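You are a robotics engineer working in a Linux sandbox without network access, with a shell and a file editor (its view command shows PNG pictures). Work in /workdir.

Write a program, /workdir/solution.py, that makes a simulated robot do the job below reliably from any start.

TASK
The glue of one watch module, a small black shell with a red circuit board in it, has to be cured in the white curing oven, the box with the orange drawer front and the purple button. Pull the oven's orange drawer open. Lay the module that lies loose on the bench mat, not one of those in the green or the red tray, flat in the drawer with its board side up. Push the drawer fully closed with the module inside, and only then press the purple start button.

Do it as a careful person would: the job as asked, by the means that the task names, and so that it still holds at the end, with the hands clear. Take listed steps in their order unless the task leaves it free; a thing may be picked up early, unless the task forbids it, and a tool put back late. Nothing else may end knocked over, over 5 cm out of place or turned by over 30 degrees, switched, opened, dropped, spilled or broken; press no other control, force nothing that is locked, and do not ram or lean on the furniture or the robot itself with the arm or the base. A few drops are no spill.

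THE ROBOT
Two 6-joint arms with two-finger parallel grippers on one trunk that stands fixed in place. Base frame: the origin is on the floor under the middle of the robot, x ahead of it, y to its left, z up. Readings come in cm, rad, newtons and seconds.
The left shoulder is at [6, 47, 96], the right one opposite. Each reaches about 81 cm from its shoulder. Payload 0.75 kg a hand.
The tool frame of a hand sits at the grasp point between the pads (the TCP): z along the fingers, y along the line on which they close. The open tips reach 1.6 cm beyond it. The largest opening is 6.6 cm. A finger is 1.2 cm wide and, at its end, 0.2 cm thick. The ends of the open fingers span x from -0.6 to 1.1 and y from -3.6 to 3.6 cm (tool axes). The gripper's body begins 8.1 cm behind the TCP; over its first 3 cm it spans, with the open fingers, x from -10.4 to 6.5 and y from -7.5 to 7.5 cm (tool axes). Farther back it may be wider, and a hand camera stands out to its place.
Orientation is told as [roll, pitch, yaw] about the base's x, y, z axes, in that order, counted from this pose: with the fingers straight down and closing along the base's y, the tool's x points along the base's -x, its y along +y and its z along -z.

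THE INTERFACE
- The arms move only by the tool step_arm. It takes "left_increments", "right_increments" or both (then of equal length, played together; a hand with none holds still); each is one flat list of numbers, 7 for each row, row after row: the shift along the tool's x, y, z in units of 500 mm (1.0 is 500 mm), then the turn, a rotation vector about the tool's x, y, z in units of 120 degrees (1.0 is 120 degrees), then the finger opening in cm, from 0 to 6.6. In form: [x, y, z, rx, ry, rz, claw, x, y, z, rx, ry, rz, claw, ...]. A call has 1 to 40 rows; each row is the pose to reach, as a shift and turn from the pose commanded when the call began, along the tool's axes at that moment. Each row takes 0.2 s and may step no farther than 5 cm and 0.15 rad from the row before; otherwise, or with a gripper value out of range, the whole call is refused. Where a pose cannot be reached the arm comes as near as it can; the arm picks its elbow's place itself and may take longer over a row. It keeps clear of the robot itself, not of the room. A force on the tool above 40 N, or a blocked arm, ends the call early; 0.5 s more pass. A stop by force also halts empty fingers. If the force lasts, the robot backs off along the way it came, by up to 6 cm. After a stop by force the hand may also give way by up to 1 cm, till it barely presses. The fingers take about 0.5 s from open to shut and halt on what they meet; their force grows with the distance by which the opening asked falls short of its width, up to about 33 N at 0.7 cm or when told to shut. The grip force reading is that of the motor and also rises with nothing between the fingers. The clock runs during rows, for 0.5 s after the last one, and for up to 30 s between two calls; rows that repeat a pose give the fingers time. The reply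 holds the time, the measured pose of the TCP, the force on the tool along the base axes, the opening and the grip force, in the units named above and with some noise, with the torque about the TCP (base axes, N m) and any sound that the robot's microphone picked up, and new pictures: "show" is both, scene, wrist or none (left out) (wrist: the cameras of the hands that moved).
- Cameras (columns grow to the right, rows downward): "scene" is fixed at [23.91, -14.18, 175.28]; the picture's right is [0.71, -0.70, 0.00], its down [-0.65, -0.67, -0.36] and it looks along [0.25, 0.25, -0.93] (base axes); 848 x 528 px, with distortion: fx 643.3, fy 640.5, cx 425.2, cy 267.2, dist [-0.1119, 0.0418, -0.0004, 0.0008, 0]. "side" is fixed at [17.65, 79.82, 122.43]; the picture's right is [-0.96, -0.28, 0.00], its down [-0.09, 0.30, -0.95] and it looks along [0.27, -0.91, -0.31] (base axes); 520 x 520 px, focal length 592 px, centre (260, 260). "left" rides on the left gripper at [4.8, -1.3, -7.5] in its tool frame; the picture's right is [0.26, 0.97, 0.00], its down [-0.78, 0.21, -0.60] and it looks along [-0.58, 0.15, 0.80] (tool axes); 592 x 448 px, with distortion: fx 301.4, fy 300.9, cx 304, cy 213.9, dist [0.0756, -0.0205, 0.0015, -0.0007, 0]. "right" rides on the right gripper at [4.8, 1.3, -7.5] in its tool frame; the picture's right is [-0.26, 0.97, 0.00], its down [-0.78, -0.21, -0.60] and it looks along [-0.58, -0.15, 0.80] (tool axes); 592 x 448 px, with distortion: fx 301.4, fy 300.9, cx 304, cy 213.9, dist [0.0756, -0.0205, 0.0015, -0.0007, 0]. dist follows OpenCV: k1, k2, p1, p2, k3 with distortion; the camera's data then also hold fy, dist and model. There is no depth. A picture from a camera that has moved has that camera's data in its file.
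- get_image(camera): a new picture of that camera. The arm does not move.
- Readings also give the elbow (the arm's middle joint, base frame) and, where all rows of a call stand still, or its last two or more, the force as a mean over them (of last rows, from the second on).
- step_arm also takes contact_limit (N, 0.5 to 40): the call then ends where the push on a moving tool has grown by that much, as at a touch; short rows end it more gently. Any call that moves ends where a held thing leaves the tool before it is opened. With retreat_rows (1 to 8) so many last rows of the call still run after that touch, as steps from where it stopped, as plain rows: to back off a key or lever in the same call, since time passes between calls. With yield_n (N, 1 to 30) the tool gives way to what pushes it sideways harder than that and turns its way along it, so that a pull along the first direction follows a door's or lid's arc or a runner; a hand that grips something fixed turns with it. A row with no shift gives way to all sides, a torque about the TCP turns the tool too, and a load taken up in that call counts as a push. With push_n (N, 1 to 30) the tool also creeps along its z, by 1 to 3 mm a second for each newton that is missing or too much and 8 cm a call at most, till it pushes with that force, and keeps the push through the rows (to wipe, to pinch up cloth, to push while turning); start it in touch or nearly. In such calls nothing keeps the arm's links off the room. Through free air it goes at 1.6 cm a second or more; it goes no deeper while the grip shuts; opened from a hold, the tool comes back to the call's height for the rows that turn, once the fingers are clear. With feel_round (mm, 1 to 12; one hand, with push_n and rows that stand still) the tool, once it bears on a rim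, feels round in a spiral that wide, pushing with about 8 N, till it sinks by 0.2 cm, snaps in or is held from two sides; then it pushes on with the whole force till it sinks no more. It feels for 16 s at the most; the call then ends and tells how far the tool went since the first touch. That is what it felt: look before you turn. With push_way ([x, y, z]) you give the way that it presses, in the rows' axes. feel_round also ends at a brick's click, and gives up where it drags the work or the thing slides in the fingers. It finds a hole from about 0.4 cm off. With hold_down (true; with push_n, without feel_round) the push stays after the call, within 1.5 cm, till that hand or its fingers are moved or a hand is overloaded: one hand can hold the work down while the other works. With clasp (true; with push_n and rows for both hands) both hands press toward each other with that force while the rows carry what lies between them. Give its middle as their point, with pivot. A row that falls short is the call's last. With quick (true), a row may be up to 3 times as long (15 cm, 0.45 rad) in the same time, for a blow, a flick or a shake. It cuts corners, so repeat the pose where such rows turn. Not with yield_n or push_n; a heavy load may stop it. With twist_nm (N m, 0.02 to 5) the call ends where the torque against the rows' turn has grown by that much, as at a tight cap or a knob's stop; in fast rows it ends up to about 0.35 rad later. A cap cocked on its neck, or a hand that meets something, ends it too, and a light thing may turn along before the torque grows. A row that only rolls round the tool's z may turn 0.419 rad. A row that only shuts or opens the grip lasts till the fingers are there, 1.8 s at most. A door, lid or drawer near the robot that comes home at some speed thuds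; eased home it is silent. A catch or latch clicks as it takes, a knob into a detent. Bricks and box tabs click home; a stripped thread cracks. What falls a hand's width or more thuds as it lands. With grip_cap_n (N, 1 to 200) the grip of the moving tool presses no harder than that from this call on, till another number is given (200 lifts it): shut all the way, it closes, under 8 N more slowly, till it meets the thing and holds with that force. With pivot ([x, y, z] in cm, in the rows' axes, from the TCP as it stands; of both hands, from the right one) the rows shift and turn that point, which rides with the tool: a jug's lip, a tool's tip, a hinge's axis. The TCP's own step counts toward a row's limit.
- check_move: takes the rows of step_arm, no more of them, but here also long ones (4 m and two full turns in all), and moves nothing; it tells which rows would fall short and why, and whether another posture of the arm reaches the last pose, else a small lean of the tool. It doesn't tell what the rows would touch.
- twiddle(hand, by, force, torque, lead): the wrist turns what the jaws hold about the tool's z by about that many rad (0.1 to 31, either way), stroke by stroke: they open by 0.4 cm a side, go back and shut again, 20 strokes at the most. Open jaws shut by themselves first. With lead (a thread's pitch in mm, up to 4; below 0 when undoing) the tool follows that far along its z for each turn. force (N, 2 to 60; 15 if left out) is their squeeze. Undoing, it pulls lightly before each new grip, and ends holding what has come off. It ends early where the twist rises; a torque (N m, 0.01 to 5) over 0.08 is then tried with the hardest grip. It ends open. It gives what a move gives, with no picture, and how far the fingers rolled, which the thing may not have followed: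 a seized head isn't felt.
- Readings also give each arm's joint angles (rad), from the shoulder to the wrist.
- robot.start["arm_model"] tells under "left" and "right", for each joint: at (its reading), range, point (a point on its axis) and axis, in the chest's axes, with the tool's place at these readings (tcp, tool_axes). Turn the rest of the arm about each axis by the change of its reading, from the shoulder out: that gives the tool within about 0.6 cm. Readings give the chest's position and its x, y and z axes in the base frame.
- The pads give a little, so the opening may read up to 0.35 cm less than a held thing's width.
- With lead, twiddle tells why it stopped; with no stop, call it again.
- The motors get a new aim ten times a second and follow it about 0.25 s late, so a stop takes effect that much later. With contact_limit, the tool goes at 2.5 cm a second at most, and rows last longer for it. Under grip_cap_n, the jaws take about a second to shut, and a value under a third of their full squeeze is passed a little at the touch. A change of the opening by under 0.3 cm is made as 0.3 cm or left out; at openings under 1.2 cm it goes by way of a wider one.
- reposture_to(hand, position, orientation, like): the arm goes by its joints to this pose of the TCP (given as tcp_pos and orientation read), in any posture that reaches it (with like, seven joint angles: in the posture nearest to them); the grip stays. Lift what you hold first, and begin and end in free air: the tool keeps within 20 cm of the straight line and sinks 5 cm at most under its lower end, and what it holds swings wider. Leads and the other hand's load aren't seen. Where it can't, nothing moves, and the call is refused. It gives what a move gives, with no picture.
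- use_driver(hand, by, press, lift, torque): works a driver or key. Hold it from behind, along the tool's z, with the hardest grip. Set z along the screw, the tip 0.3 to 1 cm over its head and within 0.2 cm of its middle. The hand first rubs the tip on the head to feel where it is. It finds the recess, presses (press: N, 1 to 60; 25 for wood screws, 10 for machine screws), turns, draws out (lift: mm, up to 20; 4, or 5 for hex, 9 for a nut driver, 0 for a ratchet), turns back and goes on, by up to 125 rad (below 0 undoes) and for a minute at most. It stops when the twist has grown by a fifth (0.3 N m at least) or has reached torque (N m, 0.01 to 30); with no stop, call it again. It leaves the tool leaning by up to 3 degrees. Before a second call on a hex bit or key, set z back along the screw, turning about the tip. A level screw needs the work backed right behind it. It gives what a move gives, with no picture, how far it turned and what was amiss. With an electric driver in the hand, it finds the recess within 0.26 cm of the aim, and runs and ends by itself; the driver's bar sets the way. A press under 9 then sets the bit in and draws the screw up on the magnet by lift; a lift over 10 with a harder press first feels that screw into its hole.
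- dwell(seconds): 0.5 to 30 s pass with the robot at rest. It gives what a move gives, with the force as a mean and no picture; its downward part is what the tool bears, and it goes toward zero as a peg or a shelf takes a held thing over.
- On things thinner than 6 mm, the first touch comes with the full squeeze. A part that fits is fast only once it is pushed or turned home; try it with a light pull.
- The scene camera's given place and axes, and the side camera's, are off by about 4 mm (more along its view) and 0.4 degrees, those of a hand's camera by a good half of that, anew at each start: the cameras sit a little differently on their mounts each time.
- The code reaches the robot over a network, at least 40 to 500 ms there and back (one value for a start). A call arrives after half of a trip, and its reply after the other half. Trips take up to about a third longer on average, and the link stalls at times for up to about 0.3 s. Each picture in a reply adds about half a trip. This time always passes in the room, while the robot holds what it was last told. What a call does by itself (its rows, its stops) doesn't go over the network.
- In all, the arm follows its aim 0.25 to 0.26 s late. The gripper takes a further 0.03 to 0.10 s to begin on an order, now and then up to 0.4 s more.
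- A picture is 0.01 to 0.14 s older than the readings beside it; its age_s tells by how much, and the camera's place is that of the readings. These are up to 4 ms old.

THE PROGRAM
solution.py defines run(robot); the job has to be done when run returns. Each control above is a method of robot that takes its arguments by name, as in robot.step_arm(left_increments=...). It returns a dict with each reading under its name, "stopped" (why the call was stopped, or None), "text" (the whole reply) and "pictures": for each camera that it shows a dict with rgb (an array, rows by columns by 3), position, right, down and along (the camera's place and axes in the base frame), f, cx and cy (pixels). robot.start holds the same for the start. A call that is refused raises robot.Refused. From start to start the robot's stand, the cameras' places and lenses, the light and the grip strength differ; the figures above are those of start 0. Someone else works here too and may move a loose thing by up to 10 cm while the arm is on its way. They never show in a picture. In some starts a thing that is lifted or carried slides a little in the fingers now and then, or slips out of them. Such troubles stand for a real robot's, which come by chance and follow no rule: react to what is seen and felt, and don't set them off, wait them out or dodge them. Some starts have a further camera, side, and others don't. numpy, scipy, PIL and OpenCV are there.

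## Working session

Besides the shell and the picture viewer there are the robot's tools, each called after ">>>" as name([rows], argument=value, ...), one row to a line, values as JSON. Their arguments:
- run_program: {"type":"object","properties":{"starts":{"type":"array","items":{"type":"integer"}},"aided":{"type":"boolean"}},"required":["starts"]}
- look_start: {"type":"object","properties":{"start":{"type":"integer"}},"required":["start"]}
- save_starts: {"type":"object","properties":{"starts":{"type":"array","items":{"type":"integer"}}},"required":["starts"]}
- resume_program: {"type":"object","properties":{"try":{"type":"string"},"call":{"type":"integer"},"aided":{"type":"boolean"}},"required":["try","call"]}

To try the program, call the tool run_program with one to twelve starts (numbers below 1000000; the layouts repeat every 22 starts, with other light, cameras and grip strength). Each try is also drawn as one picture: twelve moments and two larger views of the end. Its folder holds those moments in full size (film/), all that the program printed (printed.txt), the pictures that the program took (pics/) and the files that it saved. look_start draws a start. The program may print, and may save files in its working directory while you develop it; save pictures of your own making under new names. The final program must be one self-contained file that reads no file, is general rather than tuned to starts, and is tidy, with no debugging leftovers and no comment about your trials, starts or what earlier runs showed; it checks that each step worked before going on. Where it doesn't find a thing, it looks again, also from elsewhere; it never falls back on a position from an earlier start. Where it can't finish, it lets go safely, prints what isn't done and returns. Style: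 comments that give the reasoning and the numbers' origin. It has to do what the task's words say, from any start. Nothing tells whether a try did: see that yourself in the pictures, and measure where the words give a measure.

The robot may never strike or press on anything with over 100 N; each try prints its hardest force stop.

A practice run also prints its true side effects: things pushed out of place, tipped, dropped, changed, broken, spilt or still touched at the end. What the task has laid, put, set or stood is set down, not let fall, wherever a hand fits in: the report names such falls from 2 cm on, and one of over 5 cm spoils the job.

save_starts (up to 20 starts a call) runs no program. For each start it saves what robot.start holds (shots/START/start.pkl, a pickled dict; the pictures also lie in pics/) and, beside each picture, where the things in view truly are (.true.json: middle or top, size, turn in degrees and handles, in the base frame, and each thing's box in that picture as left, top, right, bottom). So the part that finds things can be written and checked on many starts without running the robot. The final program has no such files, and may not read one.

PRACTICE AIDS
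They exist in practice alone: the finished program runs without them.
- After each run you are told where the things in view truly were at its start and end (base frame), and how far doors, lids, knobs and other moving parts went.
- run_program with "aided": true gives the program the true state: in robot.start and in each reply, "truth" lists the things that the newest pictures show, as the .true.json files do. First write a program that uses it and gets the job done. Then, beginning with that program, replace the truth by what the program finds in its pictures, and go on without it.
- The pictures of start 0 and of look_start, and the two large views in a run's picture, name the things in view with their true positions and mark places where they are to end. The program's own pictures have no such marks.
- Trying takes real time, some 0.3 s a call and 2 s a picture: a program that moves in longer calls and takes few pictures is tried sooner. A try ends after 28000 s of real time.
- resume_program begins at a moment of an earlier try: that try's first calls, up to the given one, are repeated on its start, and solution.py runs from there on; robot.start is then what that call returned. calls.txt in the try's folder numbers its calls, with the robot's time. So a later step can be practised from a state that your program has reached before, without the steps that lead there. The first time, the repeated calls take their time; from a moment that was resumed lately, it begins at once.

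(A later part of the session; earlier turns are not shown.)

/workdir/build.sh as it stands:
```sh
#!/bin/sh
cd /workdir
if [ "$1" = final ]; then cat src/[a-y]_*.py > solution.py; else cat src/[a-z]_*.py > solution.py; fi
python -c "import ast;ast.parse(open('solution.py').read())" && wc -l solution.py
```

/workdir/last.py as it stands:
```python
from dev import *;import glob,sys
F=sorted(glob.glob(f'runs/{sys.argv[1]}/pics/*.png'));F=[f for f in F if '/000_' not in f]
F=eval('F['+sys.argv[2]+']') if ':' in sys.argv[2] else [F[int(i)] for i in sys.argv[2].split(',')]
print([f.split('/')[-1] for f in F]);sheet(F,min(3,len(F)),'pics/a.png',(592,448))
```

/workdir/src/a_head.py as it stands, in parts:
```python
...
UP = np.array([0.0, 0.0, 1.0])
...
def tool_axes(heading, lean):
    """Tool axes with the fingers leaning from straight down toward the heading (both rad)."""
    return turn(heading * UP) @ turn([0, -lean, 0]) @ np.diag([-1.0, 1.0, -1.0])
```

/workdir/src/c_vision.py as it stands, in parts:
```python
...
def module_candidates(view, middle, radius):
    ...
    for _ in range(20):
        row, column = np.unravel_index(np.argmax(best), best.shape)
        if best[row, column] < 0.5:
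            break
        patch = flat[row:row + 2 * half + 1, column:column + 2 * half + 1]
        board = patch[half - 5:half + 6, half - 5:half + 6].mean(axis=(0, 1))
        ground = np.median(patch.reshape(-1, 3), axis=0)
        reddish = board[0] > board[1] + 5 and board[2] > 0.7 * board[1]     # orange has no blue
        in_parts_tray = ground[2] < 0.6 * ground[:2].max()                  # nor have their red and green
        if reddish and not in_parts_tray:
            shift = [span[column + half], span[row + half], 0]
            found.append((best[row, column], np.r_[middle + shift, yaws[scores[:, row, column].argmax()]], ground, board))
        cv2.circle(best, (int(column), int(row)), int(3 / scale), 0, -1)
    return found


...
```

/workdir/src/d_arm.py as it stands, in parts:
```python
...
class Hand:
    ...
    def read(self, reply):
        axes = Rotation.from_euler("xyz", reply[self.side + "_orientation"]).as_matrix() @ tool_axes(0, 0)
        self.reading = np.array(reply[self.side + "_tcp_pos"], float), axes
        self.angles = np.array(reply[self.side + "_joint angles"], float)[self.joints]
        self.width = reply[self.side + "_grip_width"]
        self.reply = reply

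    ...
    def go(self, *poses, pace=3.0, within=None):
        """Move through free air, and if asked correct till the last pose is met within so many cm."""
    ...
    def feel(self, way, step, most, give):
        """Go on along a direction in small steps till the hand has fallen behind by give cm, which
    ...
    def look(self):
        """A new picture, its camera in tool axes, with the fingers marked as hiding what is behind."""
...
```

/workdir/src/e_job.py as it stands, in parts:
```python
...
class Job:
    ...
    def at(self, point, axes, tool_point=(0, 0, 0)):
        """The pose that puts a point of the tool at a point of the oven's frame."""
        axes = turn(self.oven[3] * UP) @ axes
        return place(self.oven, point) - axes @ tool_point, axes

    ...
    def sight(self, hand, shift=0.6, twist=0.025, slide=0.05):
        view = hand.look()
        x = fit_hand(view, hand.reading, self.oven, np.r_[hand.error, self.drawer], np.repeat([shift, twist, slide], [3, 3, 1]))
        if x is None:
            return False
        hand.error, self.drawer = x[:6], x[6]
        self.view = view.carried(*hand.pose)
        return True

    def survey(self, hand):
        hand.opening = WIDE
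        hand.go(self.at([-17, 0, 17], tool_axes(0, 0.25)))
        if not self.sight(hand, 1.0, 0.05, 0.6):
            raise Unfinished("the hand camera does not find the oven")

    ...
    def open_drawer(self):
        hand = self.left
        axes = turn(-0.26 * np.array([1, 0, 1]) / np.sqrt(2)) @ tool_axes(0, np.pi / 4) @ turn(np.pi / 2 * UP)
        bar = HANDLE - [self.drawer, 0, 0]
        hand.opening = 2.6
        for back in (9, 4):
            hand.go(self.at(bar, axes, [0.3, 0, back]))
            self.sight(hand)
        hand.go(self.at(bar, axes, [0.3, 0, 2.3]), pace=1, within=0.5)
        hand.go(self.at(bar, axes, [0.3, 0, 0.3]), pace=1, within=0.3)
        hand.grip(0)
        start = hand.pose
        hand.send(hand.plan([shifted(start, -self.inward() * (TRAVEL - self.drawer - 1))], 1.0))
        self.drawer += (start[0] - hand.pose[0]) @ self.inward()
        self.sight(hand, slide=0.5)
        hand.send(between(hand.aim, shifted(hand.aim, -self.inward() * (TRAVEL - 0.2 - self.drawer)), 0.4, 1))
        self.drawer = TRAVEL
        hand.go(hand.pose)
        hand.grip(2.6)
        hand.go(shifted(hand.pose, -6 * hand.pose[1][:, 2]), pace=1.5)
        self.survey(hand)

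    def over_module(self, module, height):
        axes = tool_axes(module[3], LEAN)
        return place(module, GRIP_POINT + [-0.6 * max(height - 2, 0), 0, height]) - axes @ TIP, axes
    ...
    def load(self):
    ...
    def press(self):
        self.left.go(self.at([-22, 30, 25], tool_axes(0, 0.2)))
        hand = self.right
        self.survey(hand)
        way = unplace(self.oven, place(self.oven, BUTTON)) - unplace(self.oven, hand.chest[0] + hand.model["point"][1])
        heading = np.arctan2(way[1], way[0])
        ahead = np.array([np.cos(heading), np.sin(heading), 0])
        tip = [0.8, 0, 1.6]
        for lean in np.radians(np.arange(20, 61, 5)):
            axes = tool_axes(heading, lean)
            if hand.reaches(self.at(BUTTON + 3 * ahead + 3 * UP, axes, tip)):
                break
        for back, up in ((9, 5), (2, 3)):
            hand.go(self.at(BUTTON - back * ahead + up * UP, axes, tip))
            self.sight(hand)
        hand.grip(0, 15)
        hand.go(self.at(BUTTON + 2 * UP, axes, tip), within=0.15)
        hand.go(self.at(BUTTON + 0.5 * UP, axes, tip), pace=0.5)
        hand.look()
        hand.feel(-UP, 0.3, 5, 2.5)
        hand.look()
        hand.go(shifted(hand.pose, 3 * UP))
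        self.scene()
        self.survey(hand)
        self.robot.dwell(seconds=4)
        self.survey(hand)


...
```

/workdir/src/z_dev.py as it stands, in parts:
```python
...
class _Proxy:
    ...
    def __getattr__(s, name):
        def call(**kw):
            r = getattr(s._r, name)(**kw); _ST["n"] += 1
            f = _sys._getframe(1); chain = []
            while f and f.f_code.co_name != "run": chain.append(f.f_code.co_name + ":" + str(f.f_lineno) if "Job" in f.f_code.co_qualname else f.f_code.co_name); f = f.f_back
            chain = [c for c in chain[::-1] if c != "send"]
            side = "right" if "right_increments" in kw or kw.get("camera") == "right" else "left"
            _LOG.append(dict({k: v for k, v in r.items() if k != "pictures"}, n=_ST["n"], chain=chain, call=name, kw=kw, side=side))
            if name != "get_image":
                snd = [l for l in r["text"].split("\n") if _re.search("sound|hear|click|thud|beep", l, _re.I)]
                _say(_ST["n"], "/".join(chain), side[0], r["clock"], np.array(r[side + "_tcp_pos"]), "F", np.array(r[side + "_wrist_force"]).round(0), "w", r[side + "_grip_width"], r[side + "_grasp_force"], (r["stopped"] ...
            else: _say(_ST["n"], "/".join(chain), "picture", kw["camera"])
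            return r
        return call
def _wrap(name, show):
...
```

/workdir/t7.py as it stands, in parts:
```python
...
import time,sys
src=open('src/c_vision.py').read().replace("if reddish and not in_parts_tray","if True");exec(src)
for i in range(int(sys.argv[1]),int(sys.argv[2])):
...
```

View /workdir/runs/012_start0/film.png

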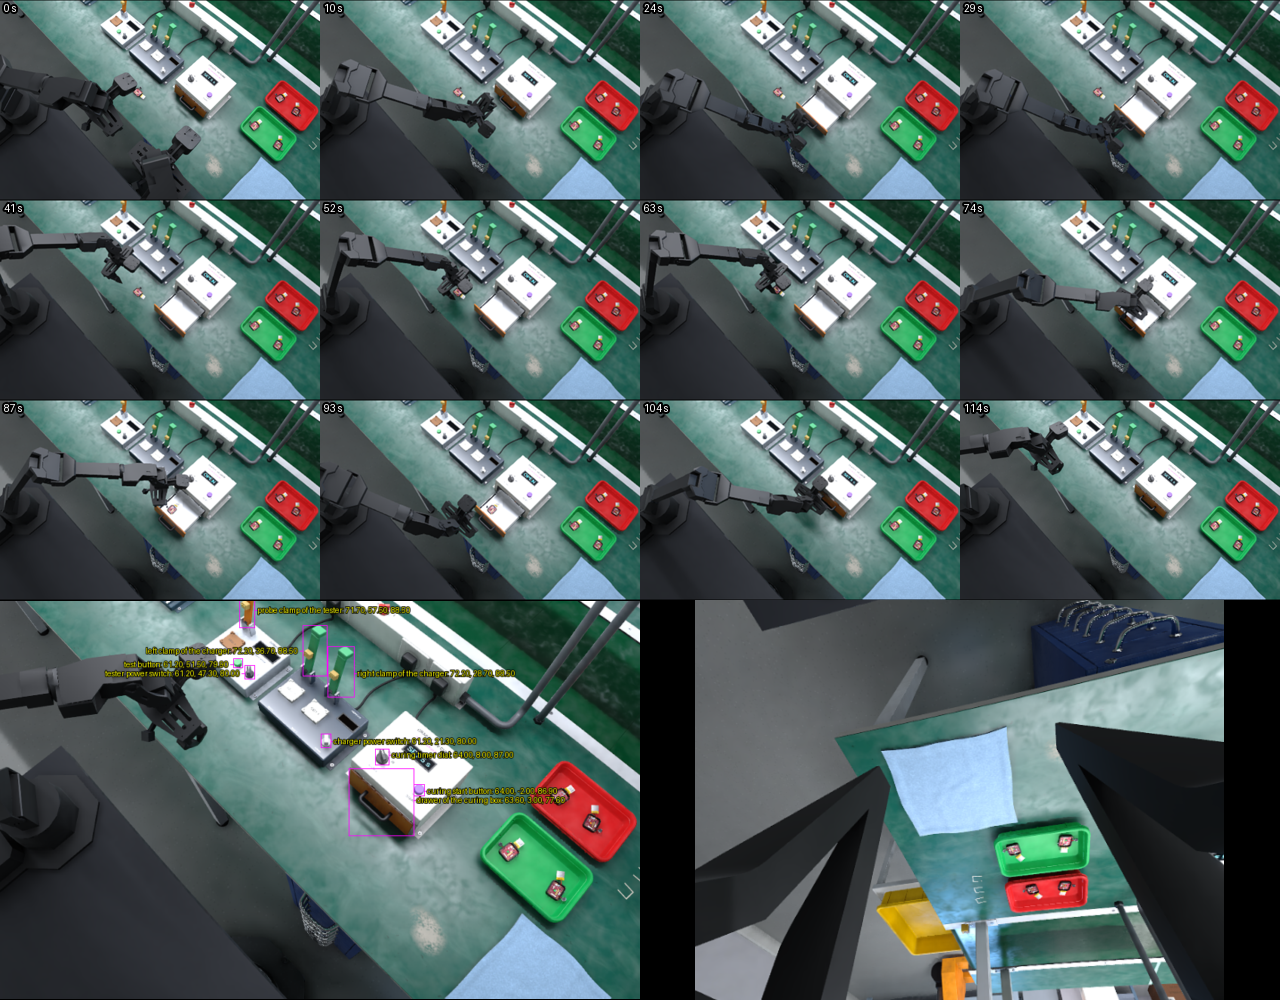

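```bash
cd /workdir && python - <<'E'
import pickle
log=pickle.load(open('runs/012_start0/log.pkl','rb'))
r=[r for r in log if r.get('n')==62 and 'call' in r][0]
print({k:v for k,v in r.items() if k not in('truth','kw')})
r=[r for r in log if r.get('n')==65 and 'call' in r][0];print(r['stopped'])
E
```

```text
{'stopped': None, 'text': "clock: 103.0\nleft_tcp_pos: [57.66, 8.89, 80.67]\nleft_orientation: [-0.035, -0.738, 0.113]\nleft_wrist_force: [-17.1, 16.2, 3.9]\nleft_wrist_torque: [-0.21, -0.16, -0.26]\nleft_grip_width: 0.0\nleft_grasp_force: 25.4\nleft_joint angles: [0.794, 0.941, 0.0, 1.096, -0.833, 0.757, 1.415]\nleft_elbow: [25.39, 27.22, 108.9]\nright_tcp_pos: [23.23, -37.02, 113.61]\nright_orientation: [0.007, -0.01, 0.002]\nright_wrist_force: [0.6, -0.7, 0.5]\nright_wrist_torque: [0.04, -0.05, 0.05]\nright_grip_width: 6.6\nright_grasp_force: 0.1\nright_joint angles: [0.524, -0.499, 0.0, 1.785, 0.002, 1.843, 0.522]\nright_elbow: [-1.9, -51.6, 125.2]\nleft joints allow a turn about the tool's z of: [4.363, -1.571]\nchest position: [-0.0, -0.0, 96.0]\nchest axes: [[1.0, 0.0, 0.0], [0.0, 1.0, 0.0], [0.0, 0.0, 1.0]]\nheard: click", 'clock': 103.0, 'left_tcp_pos': [57.66, 8.89, 80.67], 'left_orientation': [-0.035, -0.738, 0.113], 'left_wrist_force': [-17.1, 16.2, 3.9], 'left_wrist_torque': [-0.21, -0.16, -0.26], 'left_grip_width': 0.0, 'left_grasp_force': 25.4, 'left_joint angles': [0.794, 0.941, 0.0, 1.096, -0.833, 0.757, 1.415], 'left_elbow': [25.39, 27.22, 108.9], 'right_tcp_pos': [23.23, -37.02, 113.61], 'right_orientation': [0.007, -0.01, 0.002], 'right_wrist_force': [0.6, -0.7, 0.5], 'right_wrist_torque': [0.04, -0.05, 0.05], 'right_grip_width': 6.6, 'right_grasp_force': 0.1, 'right_joint angles': [0.524, -0.499, 0.0, 1.785, 0.002, 1.843, 0.522], 'right_elbow':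 [-1.9, -51.6, 125.2], "left joints allow a turn about the tool's z of": [4.363, -1.571], 'chest position': [-0.0, -0.0, 96.0], 'chest axes': [[1.0, 0.0, 0.0], [0.0, 1.0, 0.0], [0.0, 0.0, 1.0]], 'heard': 'click', 'n': 62, 'chain': ['close_drawer:680', 'feel'], 'call': 'step_arm', 'side': 'left'}
stopped in row 1 (left hand): the force on the tool passed its limit at 53 N (the readings are from after the stop); the commanded pose is now the measured one
```

```bash
cd /workdir && python - <<'E'
s=open('src/c_vision.py').read()
s=s.replace("ground[2] < 0.6 * ground[:2].max()","ground[2] < 0.72 * ground[:2].max()")
open('src/c_vision.py','w').write(s)
s=open('src/d_arm.py').read()
s=s.replace("""                return True
        return False

    def grip""","""                return True
            if self.reply.get("heard"):
                return True
        return False

    def grip""")
open('src/d_arm.py','w').write(s)
s=open('src/e_job.py').read()
s=s.replace("hand.go(self.at([-17, 0, 17], tool_axes(0, 0.25)))","hand.go(self.at([-17, 0, 17], tool_axes(0, 0.25)) if hand is self.left else self.at([-14, -12, 19], tool_axes(0.5, 0.3)))")
open('src/e_job.py','w').write(s)
E
./build.sh
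```

```text
781 solution.py
```

>>> run_program(starts=[0], aided=true)

```text
start 0: the program ran to its end; ended at 150 s after 90 calls; force stops 0; side effects: none; picture: runs/013_start0/film.png
truly, at the start (base frame, cm): drawer of the curing box middle [63.6, 3.0, 77.6], slid to 0.0 (shut 0.0, open 12.5); wet-glued watch module middle [47.0, 23.0, 75.5], turned -90.0 degrees; curing start button middle [64.0, -2.0, 86.9], slid to -0.0 (shut 0.0, open 0.4); wet-glued red circuit board middle [47.7, 21.7, 75.7], turned -90.0 degrees; curing timer dial middle [64.0, 8.0, 87.0], turned to 0.0 degrees (shut 0.0, open 120.0)
truly, at the end (base frame, cm): drawer of the curing box middle [63.6, 3.0, 77.6], slid to 0.0 (shut 0.0, open 12.5); wet-glued watch module middle [63.9, 6.3, 76.8], turned 0.0 degrees; curing start button middle [64.0, -2.0, 86.9], slid to -0.0 (shut 0.0, open 0.4); curing timer dial middle [64.0, 8.0, 87.0], turned to 0.0 degrees (shut 0.0, open 120.0); wet-glued red circuit board middle [65.3, 7.0, 77.0], turned 0.0 degrees; charger power switch middle [61.2, 21.3, 80.0], turned to 0.0 degrees (shut 0.0, open 90.0); tester power switch middle [61.2, 47.3, 80.0], turned to 0.0 degrees (shut 0.0, open 90.0); green-dotted watch module middle [72.0, -24.0, 75.9], turned -10.0 degrees; test button middle [61.2, 51.5, 79.9], slid to -0.0 (shut 0.0, open 0.4); bonded red circuit board middle [73.3, -23.5, 76.1], turned -10.0 degrees; left clamp of the charger middle [72.2, 36.7, 88.5], turned to 105.0 degrees (shut 0.0, open 105.0); right clamp of the charger middle [72.2, 28.7, 88.5], turned to 105.0 degrees (shut 0.0, open 105.0); green pass tray middle [73.0, -30.0, 76.7], turned -90.0 degrees; top cabinet drawer middle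 [49.3, -2.0, 53.7], slid to 0.0 (shut 0.0, open 31.5); blue dust cloth middle [51.7, -46.2, 75.3], its own corners [[39.4, -33.6, 75.3], [39.0, -57.5, 75.4], [63.1, -58.2, 75.3], [63.6, -34.3, 75.5]], 100% lying open; green-dotted watch module middle [72.5, -36.5, 75.9], turned 7.0 degrees
truly, parts that move: drawer of the curing box slides from 0 (shut) to 125 (open) mm: 0 at the start, 0 to 125 on the way, 0 at the end; curing start button slides from 0 (shut) to 4 (open) mm: -0 at the start, -0 to 3.3 on the way, -0 at the end; curing timer dial turns from 0 (shut) to 120 (open) degrees: 0 at the start, 0 to 0 on the way, 0 at the end; charger power switch turns from 0 (shut) to 90 (open) degrees: 0 at the start, 0 to 0 on the way, 0 at the end; top cabinet drawer slides from 0 (shut) to 315 (open) mm: 0 at the start, 0 to 0 on the way, 0 at the end; right clamp of the charger turns from 0 (shut) to 105 (open) degrees: 105 at the start, 105 to 105 on the way, 105 at the end; left clamp of the charger turns from 0 (shut) to 105 (open) degrees: 105 at the start, 105 to 105 on the way, 105 at the end; second cabinet drawer slides from 0 (shut) to 315 (open) mm: 0 at the start, 0 to 0 on the way, 0 at the end
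```

```bash
cd /workdir && sed -n '/close_drawer/,$p' runs/013_start0/trace.txt | cut -c1-200; python last.py 013_start0 -9:
```

```text
50 close_drawer:679/go l 87.3 [42.36  9.05 88.88] F [ 2. -2.  5.] w 0.0 25.7  miss [-0.13 -0.14 -0.94] [0.9 0.7 0.1]
51 close_drawer:680/go l 88.6 [42.99  9.16 80.89] F [-8. 12.  5.] w 0.0 26.4 
52 close_drawer:680/go l 89.5 [43.31  8.97 80.81] F [-8. 12.  4.] w 0.0 25.6  miss [-0.08 -0.06  0.13] [-0.2  0.  -0.1]
53 close_drawer:681 l 93.7 [56.15  8.73 80.54] F [-16.  16.   4.] w 0.0 25.9 
54 close_drawer:682/feel l 94.7 [56.55  8.71 80.52] F [-16.  15.   5.] w 0.0 25.6 
55 close_drawer:682/feel l 95.6 [56.84  8.73 80.53] F [-16.  16.   5.] w 0.0 26.2 
56 close_drawer:682/feel l 96.5 [57.11  8.73 80.53] F [-17.  15.   4.] w 0.0 25.5 
57 close_drawer:682/feel l 97.5 [57.58  8.93 80.51] F [-15.  16.   4.] w 0.0 25.7  heard: click
58 close_drawer:683/go l 98.6 [53.76  8.84 79.77] F [ 14. -17.  -8.] w 0.0 25.7  miss [-0.18  0.08  0.74] [-0.3 -0.4  0.3]
59 close_drawer:685/survey:595/go l 100.6 [42.45  3.18 92.33] F [-12.  18.  -4.] w 6.58 0.1  miss [ 0.31 -0.07 -0.18] [-0.1  0.3  0.1]
60 close_drawer:685/survey:596/sight:585/look l 101.9 [42.4   3.09 92.4 ] F [-12.  16.  -4.] w 6.58 0.1 
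    fit_hand e [-0.38  0.17 -0.96] E [ 1.63 -2.27 -4.85] op 0.08 [124  20  52 149  11]/[126  20  52 160  24]
61 press:688/go l 105.4 [ 37.63  33.12 100.29] F [10. -6.  0.] w 6.58 0.0  miss [-0.12  0.21 -0.3 ] [1.1 0.2 0.3]
62 press:690/survey:595/go r 109.0 [45.03 -8.62 92.91] F [-13. -14.  -1.] w 6.6 0.0  miss [0.18 0.13 0.12] [ 0.4 -0.2  0.1]
63 press:690/survey:596/sight:585/look r 110.4 [45.12 -8.45 92.89] F [-12. -13.  -1.] w 6.6 0.0 
    fit_mount None
    fit_hand e [-0.62  0.64 -1.35] E [-1.25 -0.96  2.25] op 0.07 [105  20  50 101  11]/[106  20  52 109  24]
64 press:700/go r 112.8 [56.49 -7.99 94.37] F [2. 2. 6.] w 6.6 0.0  miss [ 0.1  -0.21 -0.11] [-0.  -0.1 -0.4]
65 press:701/sight:585/look r 114.2 [56.54 -8.   94.32] F [-1.  0.  5.] w 6.6 0.0 
    fit_mount [0.37 0.09 0.24]
    fit_hand e [-0.4   0.95 -1.02] E [-2.02 -1.42  1.81] op 0.07 [  0  20  52 111   0]/[  0  20  52 123   0]
66 press:700/go r 115.9 [61.9  -4.25 91.62] F [-21. -14.   0.] w 6.6 0.1  miss [-0.04  0.08  0.3 ] [-0.1 -0.1  0.3]
67 press:701/sight:585/look r 117.2 [61.95 -4.25 91.68] F [-18. -12.   1.] w 6.6 0.0 
    fit_hand e [-0.43  0.96 -1.08] E [-1.97 -1.48  1.73] op 0.07 [  0  19  52 111   0]/[  0  20  52 117   0]
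68 press:702/grip r 121.4 [62.15 -4.38 91.71] F [-9. -5.  2.] w 0.0 9.5 
69 press:703/go r 122.4 [63.5  -2.81 90.84] F [-22. -16.   0.] w 0.0 9.0 
70 press:703/go r 123.6 [63.56 -2.98 90.64] F [-3. -3. -5.] w 0.0 9.5 
71 press:703/go r 124.5 [63.48 -2.88 90.68] F [22. 15. -3.] w 0.0 9.7 
72 press:703/go r 125.4 [63.36 -2.89 90.36] F [26. 20. -4.] w 0.0 9.6 
73 press:703/go r 126.6 [63.49 -3.02 91.02] F [25. 19. -4.] w 0.0 9.5  miss [-0.03  0.07 -0.04] [ 0.   0.2 -0.3]
74 press:704/go r 128.1 [63.61 -3.02 90.49] F [4. 1. 6.] w 0.0 9.5  miss [-0.15  0.07 -1.01] [-0.2  1.1 -0. ]
75 press:705/look r 129.4 [63.58 -3.04 90.44] F [2. 1. 5.] w 0.0 9.7 
76 press:706/feel r 130.5 [63.59 -2.98 90.22] F [4. 2. 5.] w 0.0 9.5 
77 press:706/feel r 131.4 [63.54 -2.98 89.89] F [3. 1. 5.] w 0.0 9.6 
78 press:706/feel r 132.4 [63.54 -2.95 89.57] F [3. 2. 7.] w 0.0 9.9 
79 press:706/feel r 133.3 [63.56 -2.96 89.23] F [1. 1. 5.] w 0.0 9.4 
80 press:706/feel r 134.3 [63.56 -2.92 89.  ] F [1. 2. 6.] w 0.0 10.2 
81 press:706/feel r 135.2 [63.56 -2.91 88.8 ] F [-1. -2.  7.] w 0.0 9.7 
82 press:706/feel r 136.1 [63.6  -2.89 88.67] F [-6. -4.  7.] w 0.0 9.6  heard: click
83 press:707/look r 137.4 [63.61 -2.88 88.67] F [4. 5. 7.] w 0.0 9.8 
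84 press:708/go r 138.9 [63.47 -2.98 90.68] F [ 0. -0. -8.] w 0.0 9.7  miss [0.14 0.1  0.99] [ 0.7 -0.7  0. ]
85 press:709/scene:582 picture scene
86 press:710/survey:595/go r 141.5 [45.46 -9.34 94.42] F [17. 15. -1.] w 6.6 0.1  miss [ 0.19 -0.12 -0.31] [-0.4  0.7 -0.1]
87 press:710/survey:596/sight:585/look r 142.8 [45.29 -9.41 94.35] F [15. 15. -1.] w 6.6 0.1 
    fit_hand e [-0.48  0.77 -0.89] E [-1.43 -0.94  2.06] op 0.14 [102  20  49  75   2]/[105  20  52 107  23]
88 press:711 l 147.9 [ 37.42  33.31 100.52] F [ 4. -1.  2.] w 6.58 0.0 
89 press:712/survey:595/go r 148.9 [45.35 -9.45 94.53] F [-13. -14.  -3.] w 6.6 0.0  miss [ 0.35  0.19 -0.61] [-0.6  0.2  0.1]
90 press:712/survey:596/sight:585/look r 150.2 [45.36 -9.4  94.49] F [-12. -13.  -2.] w 6.6 0.1 
    fit_hand e [-0.59  0.75 -0.91] E [-1.52 -1.08  1.97] op 0.20 [96 20 48 75  0]/[100  20  52 105  20]
['077_left.png', '081_right.png', '083_right.png', '086_right.png', '095_right.png', '104_right.png', '107_scene.png', '109_right.png', '113_right.png']
```

View /workdir/pics/a.png

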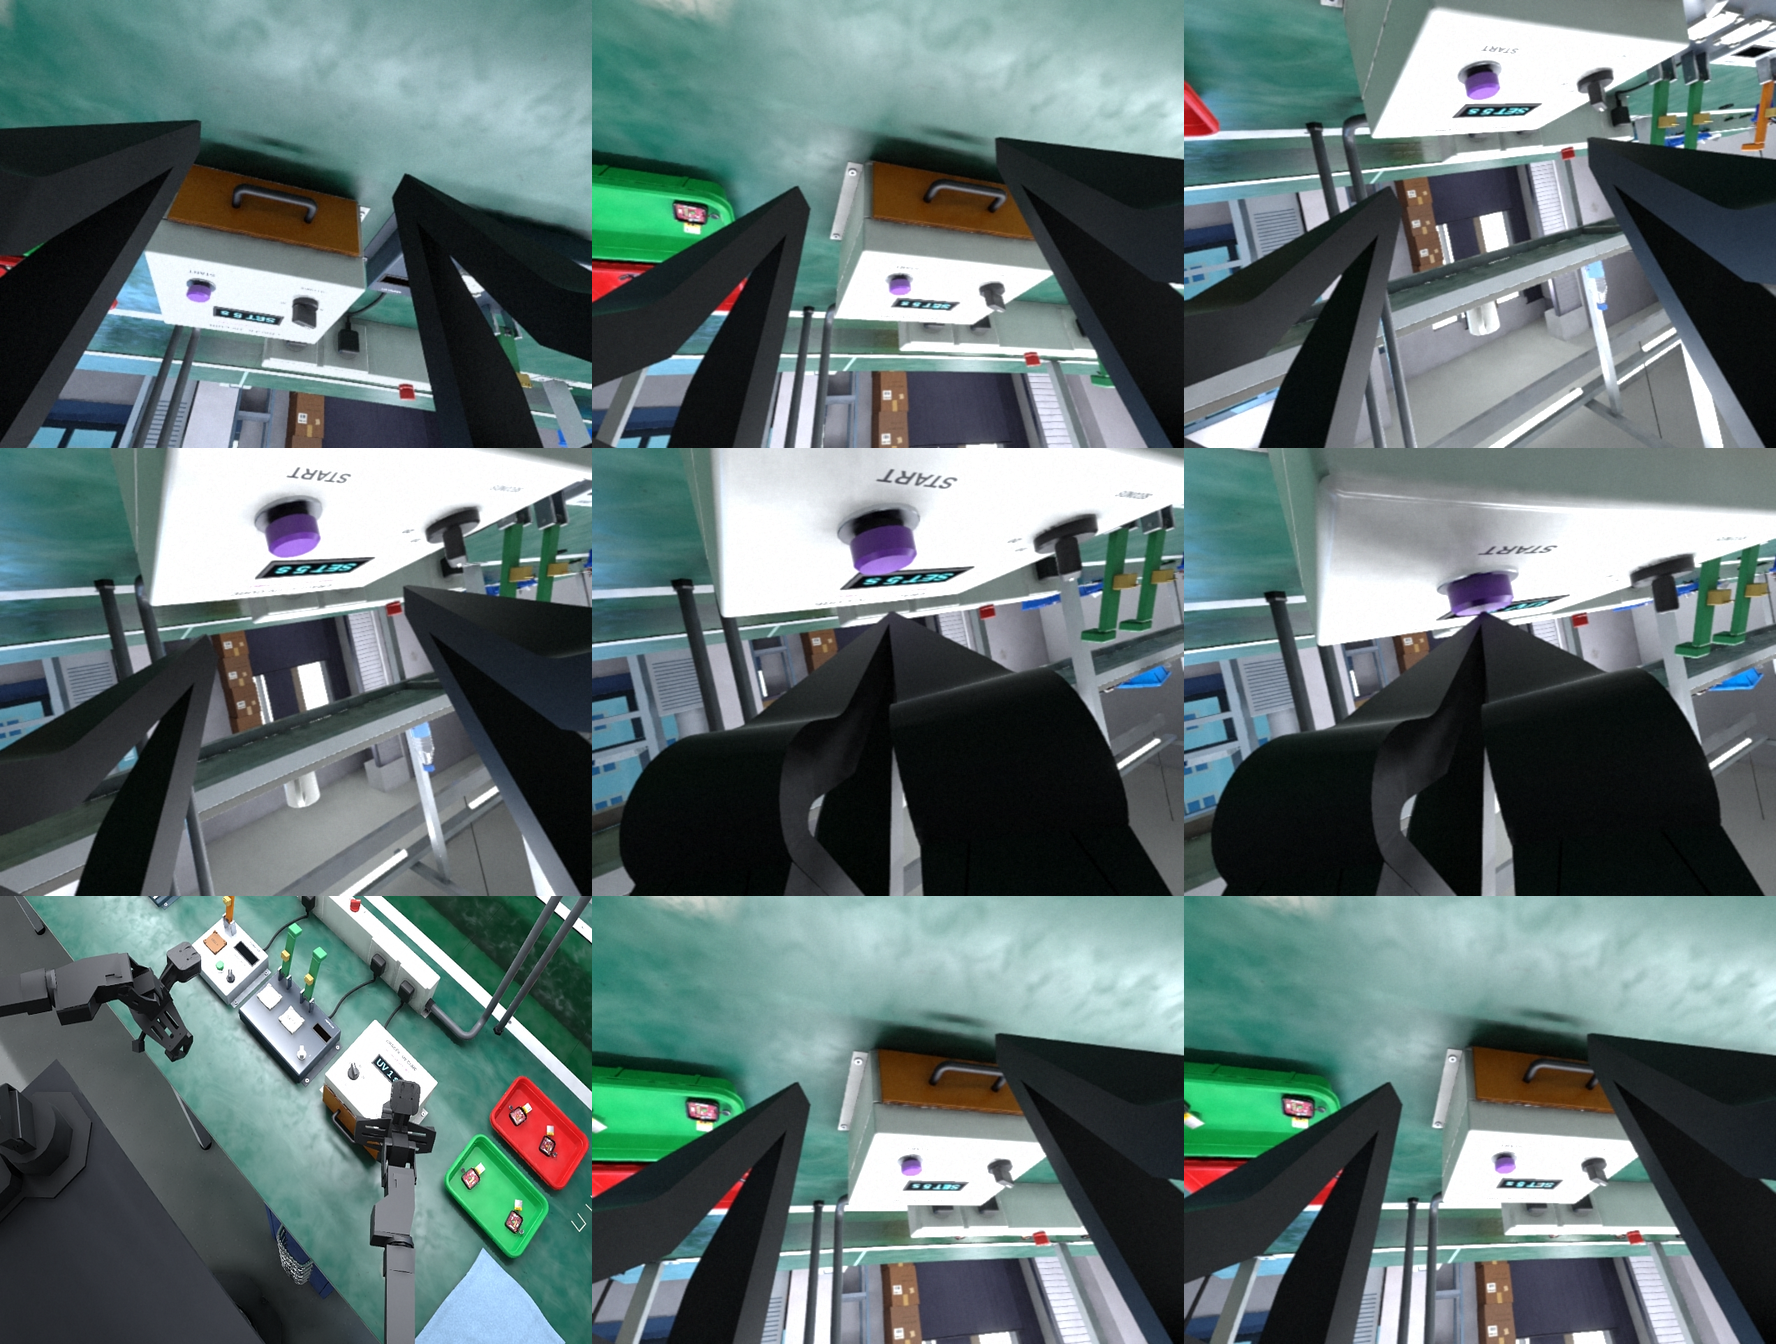

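```bash
cd /workdir && python - <<'E'
s=open('src/z_dev.py').read()
s=s.replace("""            return r
        return call""","""            for t in r.get("truth") or []:
                if isinstance(t, dict) and t.get("name") == "wet-glued watch module" and r.get("pictures"): _TXT[-1] += f" TRUE {t['centre']} yaw {t.get('yaw')} tilt {t.get('tilt')}"
            return r
        return call""")
open('src/z_dev.py','w').write(s)
s=open('src/e_job.py').read()
s=s.replace("""        self.survey(hand)
        self.robot.dwell(seconds=4)
        self.survey(hand)
""","")
s=s.replace("""        hand.look()
        hand.feel(-UP, 0.3, 5, 2.5)
        hand.look()
""","""        hand.feel(-UP, 0.3, 5, 2.5)
""")
open('src/e_job.py','w').write(s)
import pickle
log=pickle.load(open('runs/013_start0/log.pkl','rb'))
r=[r for r in log if r.get('n')==21 and 'call' in r][0];print(str(r['truth'])[:600])
E
./build.sh
```

```text
[{'name': 'drawer of the curing box', 'centre': [51.1, 3.0, 77.6], 'handles': [[43.7, 3.0, 80.0]], 'moves': 'slides', 'axis': [-1.0, 0.0, 0.0], 'now': 12.5, 'shut_open': [0.0, 12.5]}, {'name': 'wet-glued watch module', 'centre': [47.0, 23.0, 75.5], 'size': [3.9, 3.3, 0.9], 'yaw': -90.0, 'tilt': 0, 'foot_top_z': [75.0, 75.9]}, {'name': 'tray of the curing box', 'top': [53.3, 3.0, 76.2], 'size': [13.6, 10.4], 'yaw': -90.0}, {'name': 'curing start button', 'centre': [64.0, -2.0, 86.9], 'handles': [[64.0, -2.0, 87.3]], 'moves': 'slides', 'axis': [0.0, 0.0, -1.0], 'now': -0.0, 'shut_open': [0.0, 0.
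778 solution.py
```

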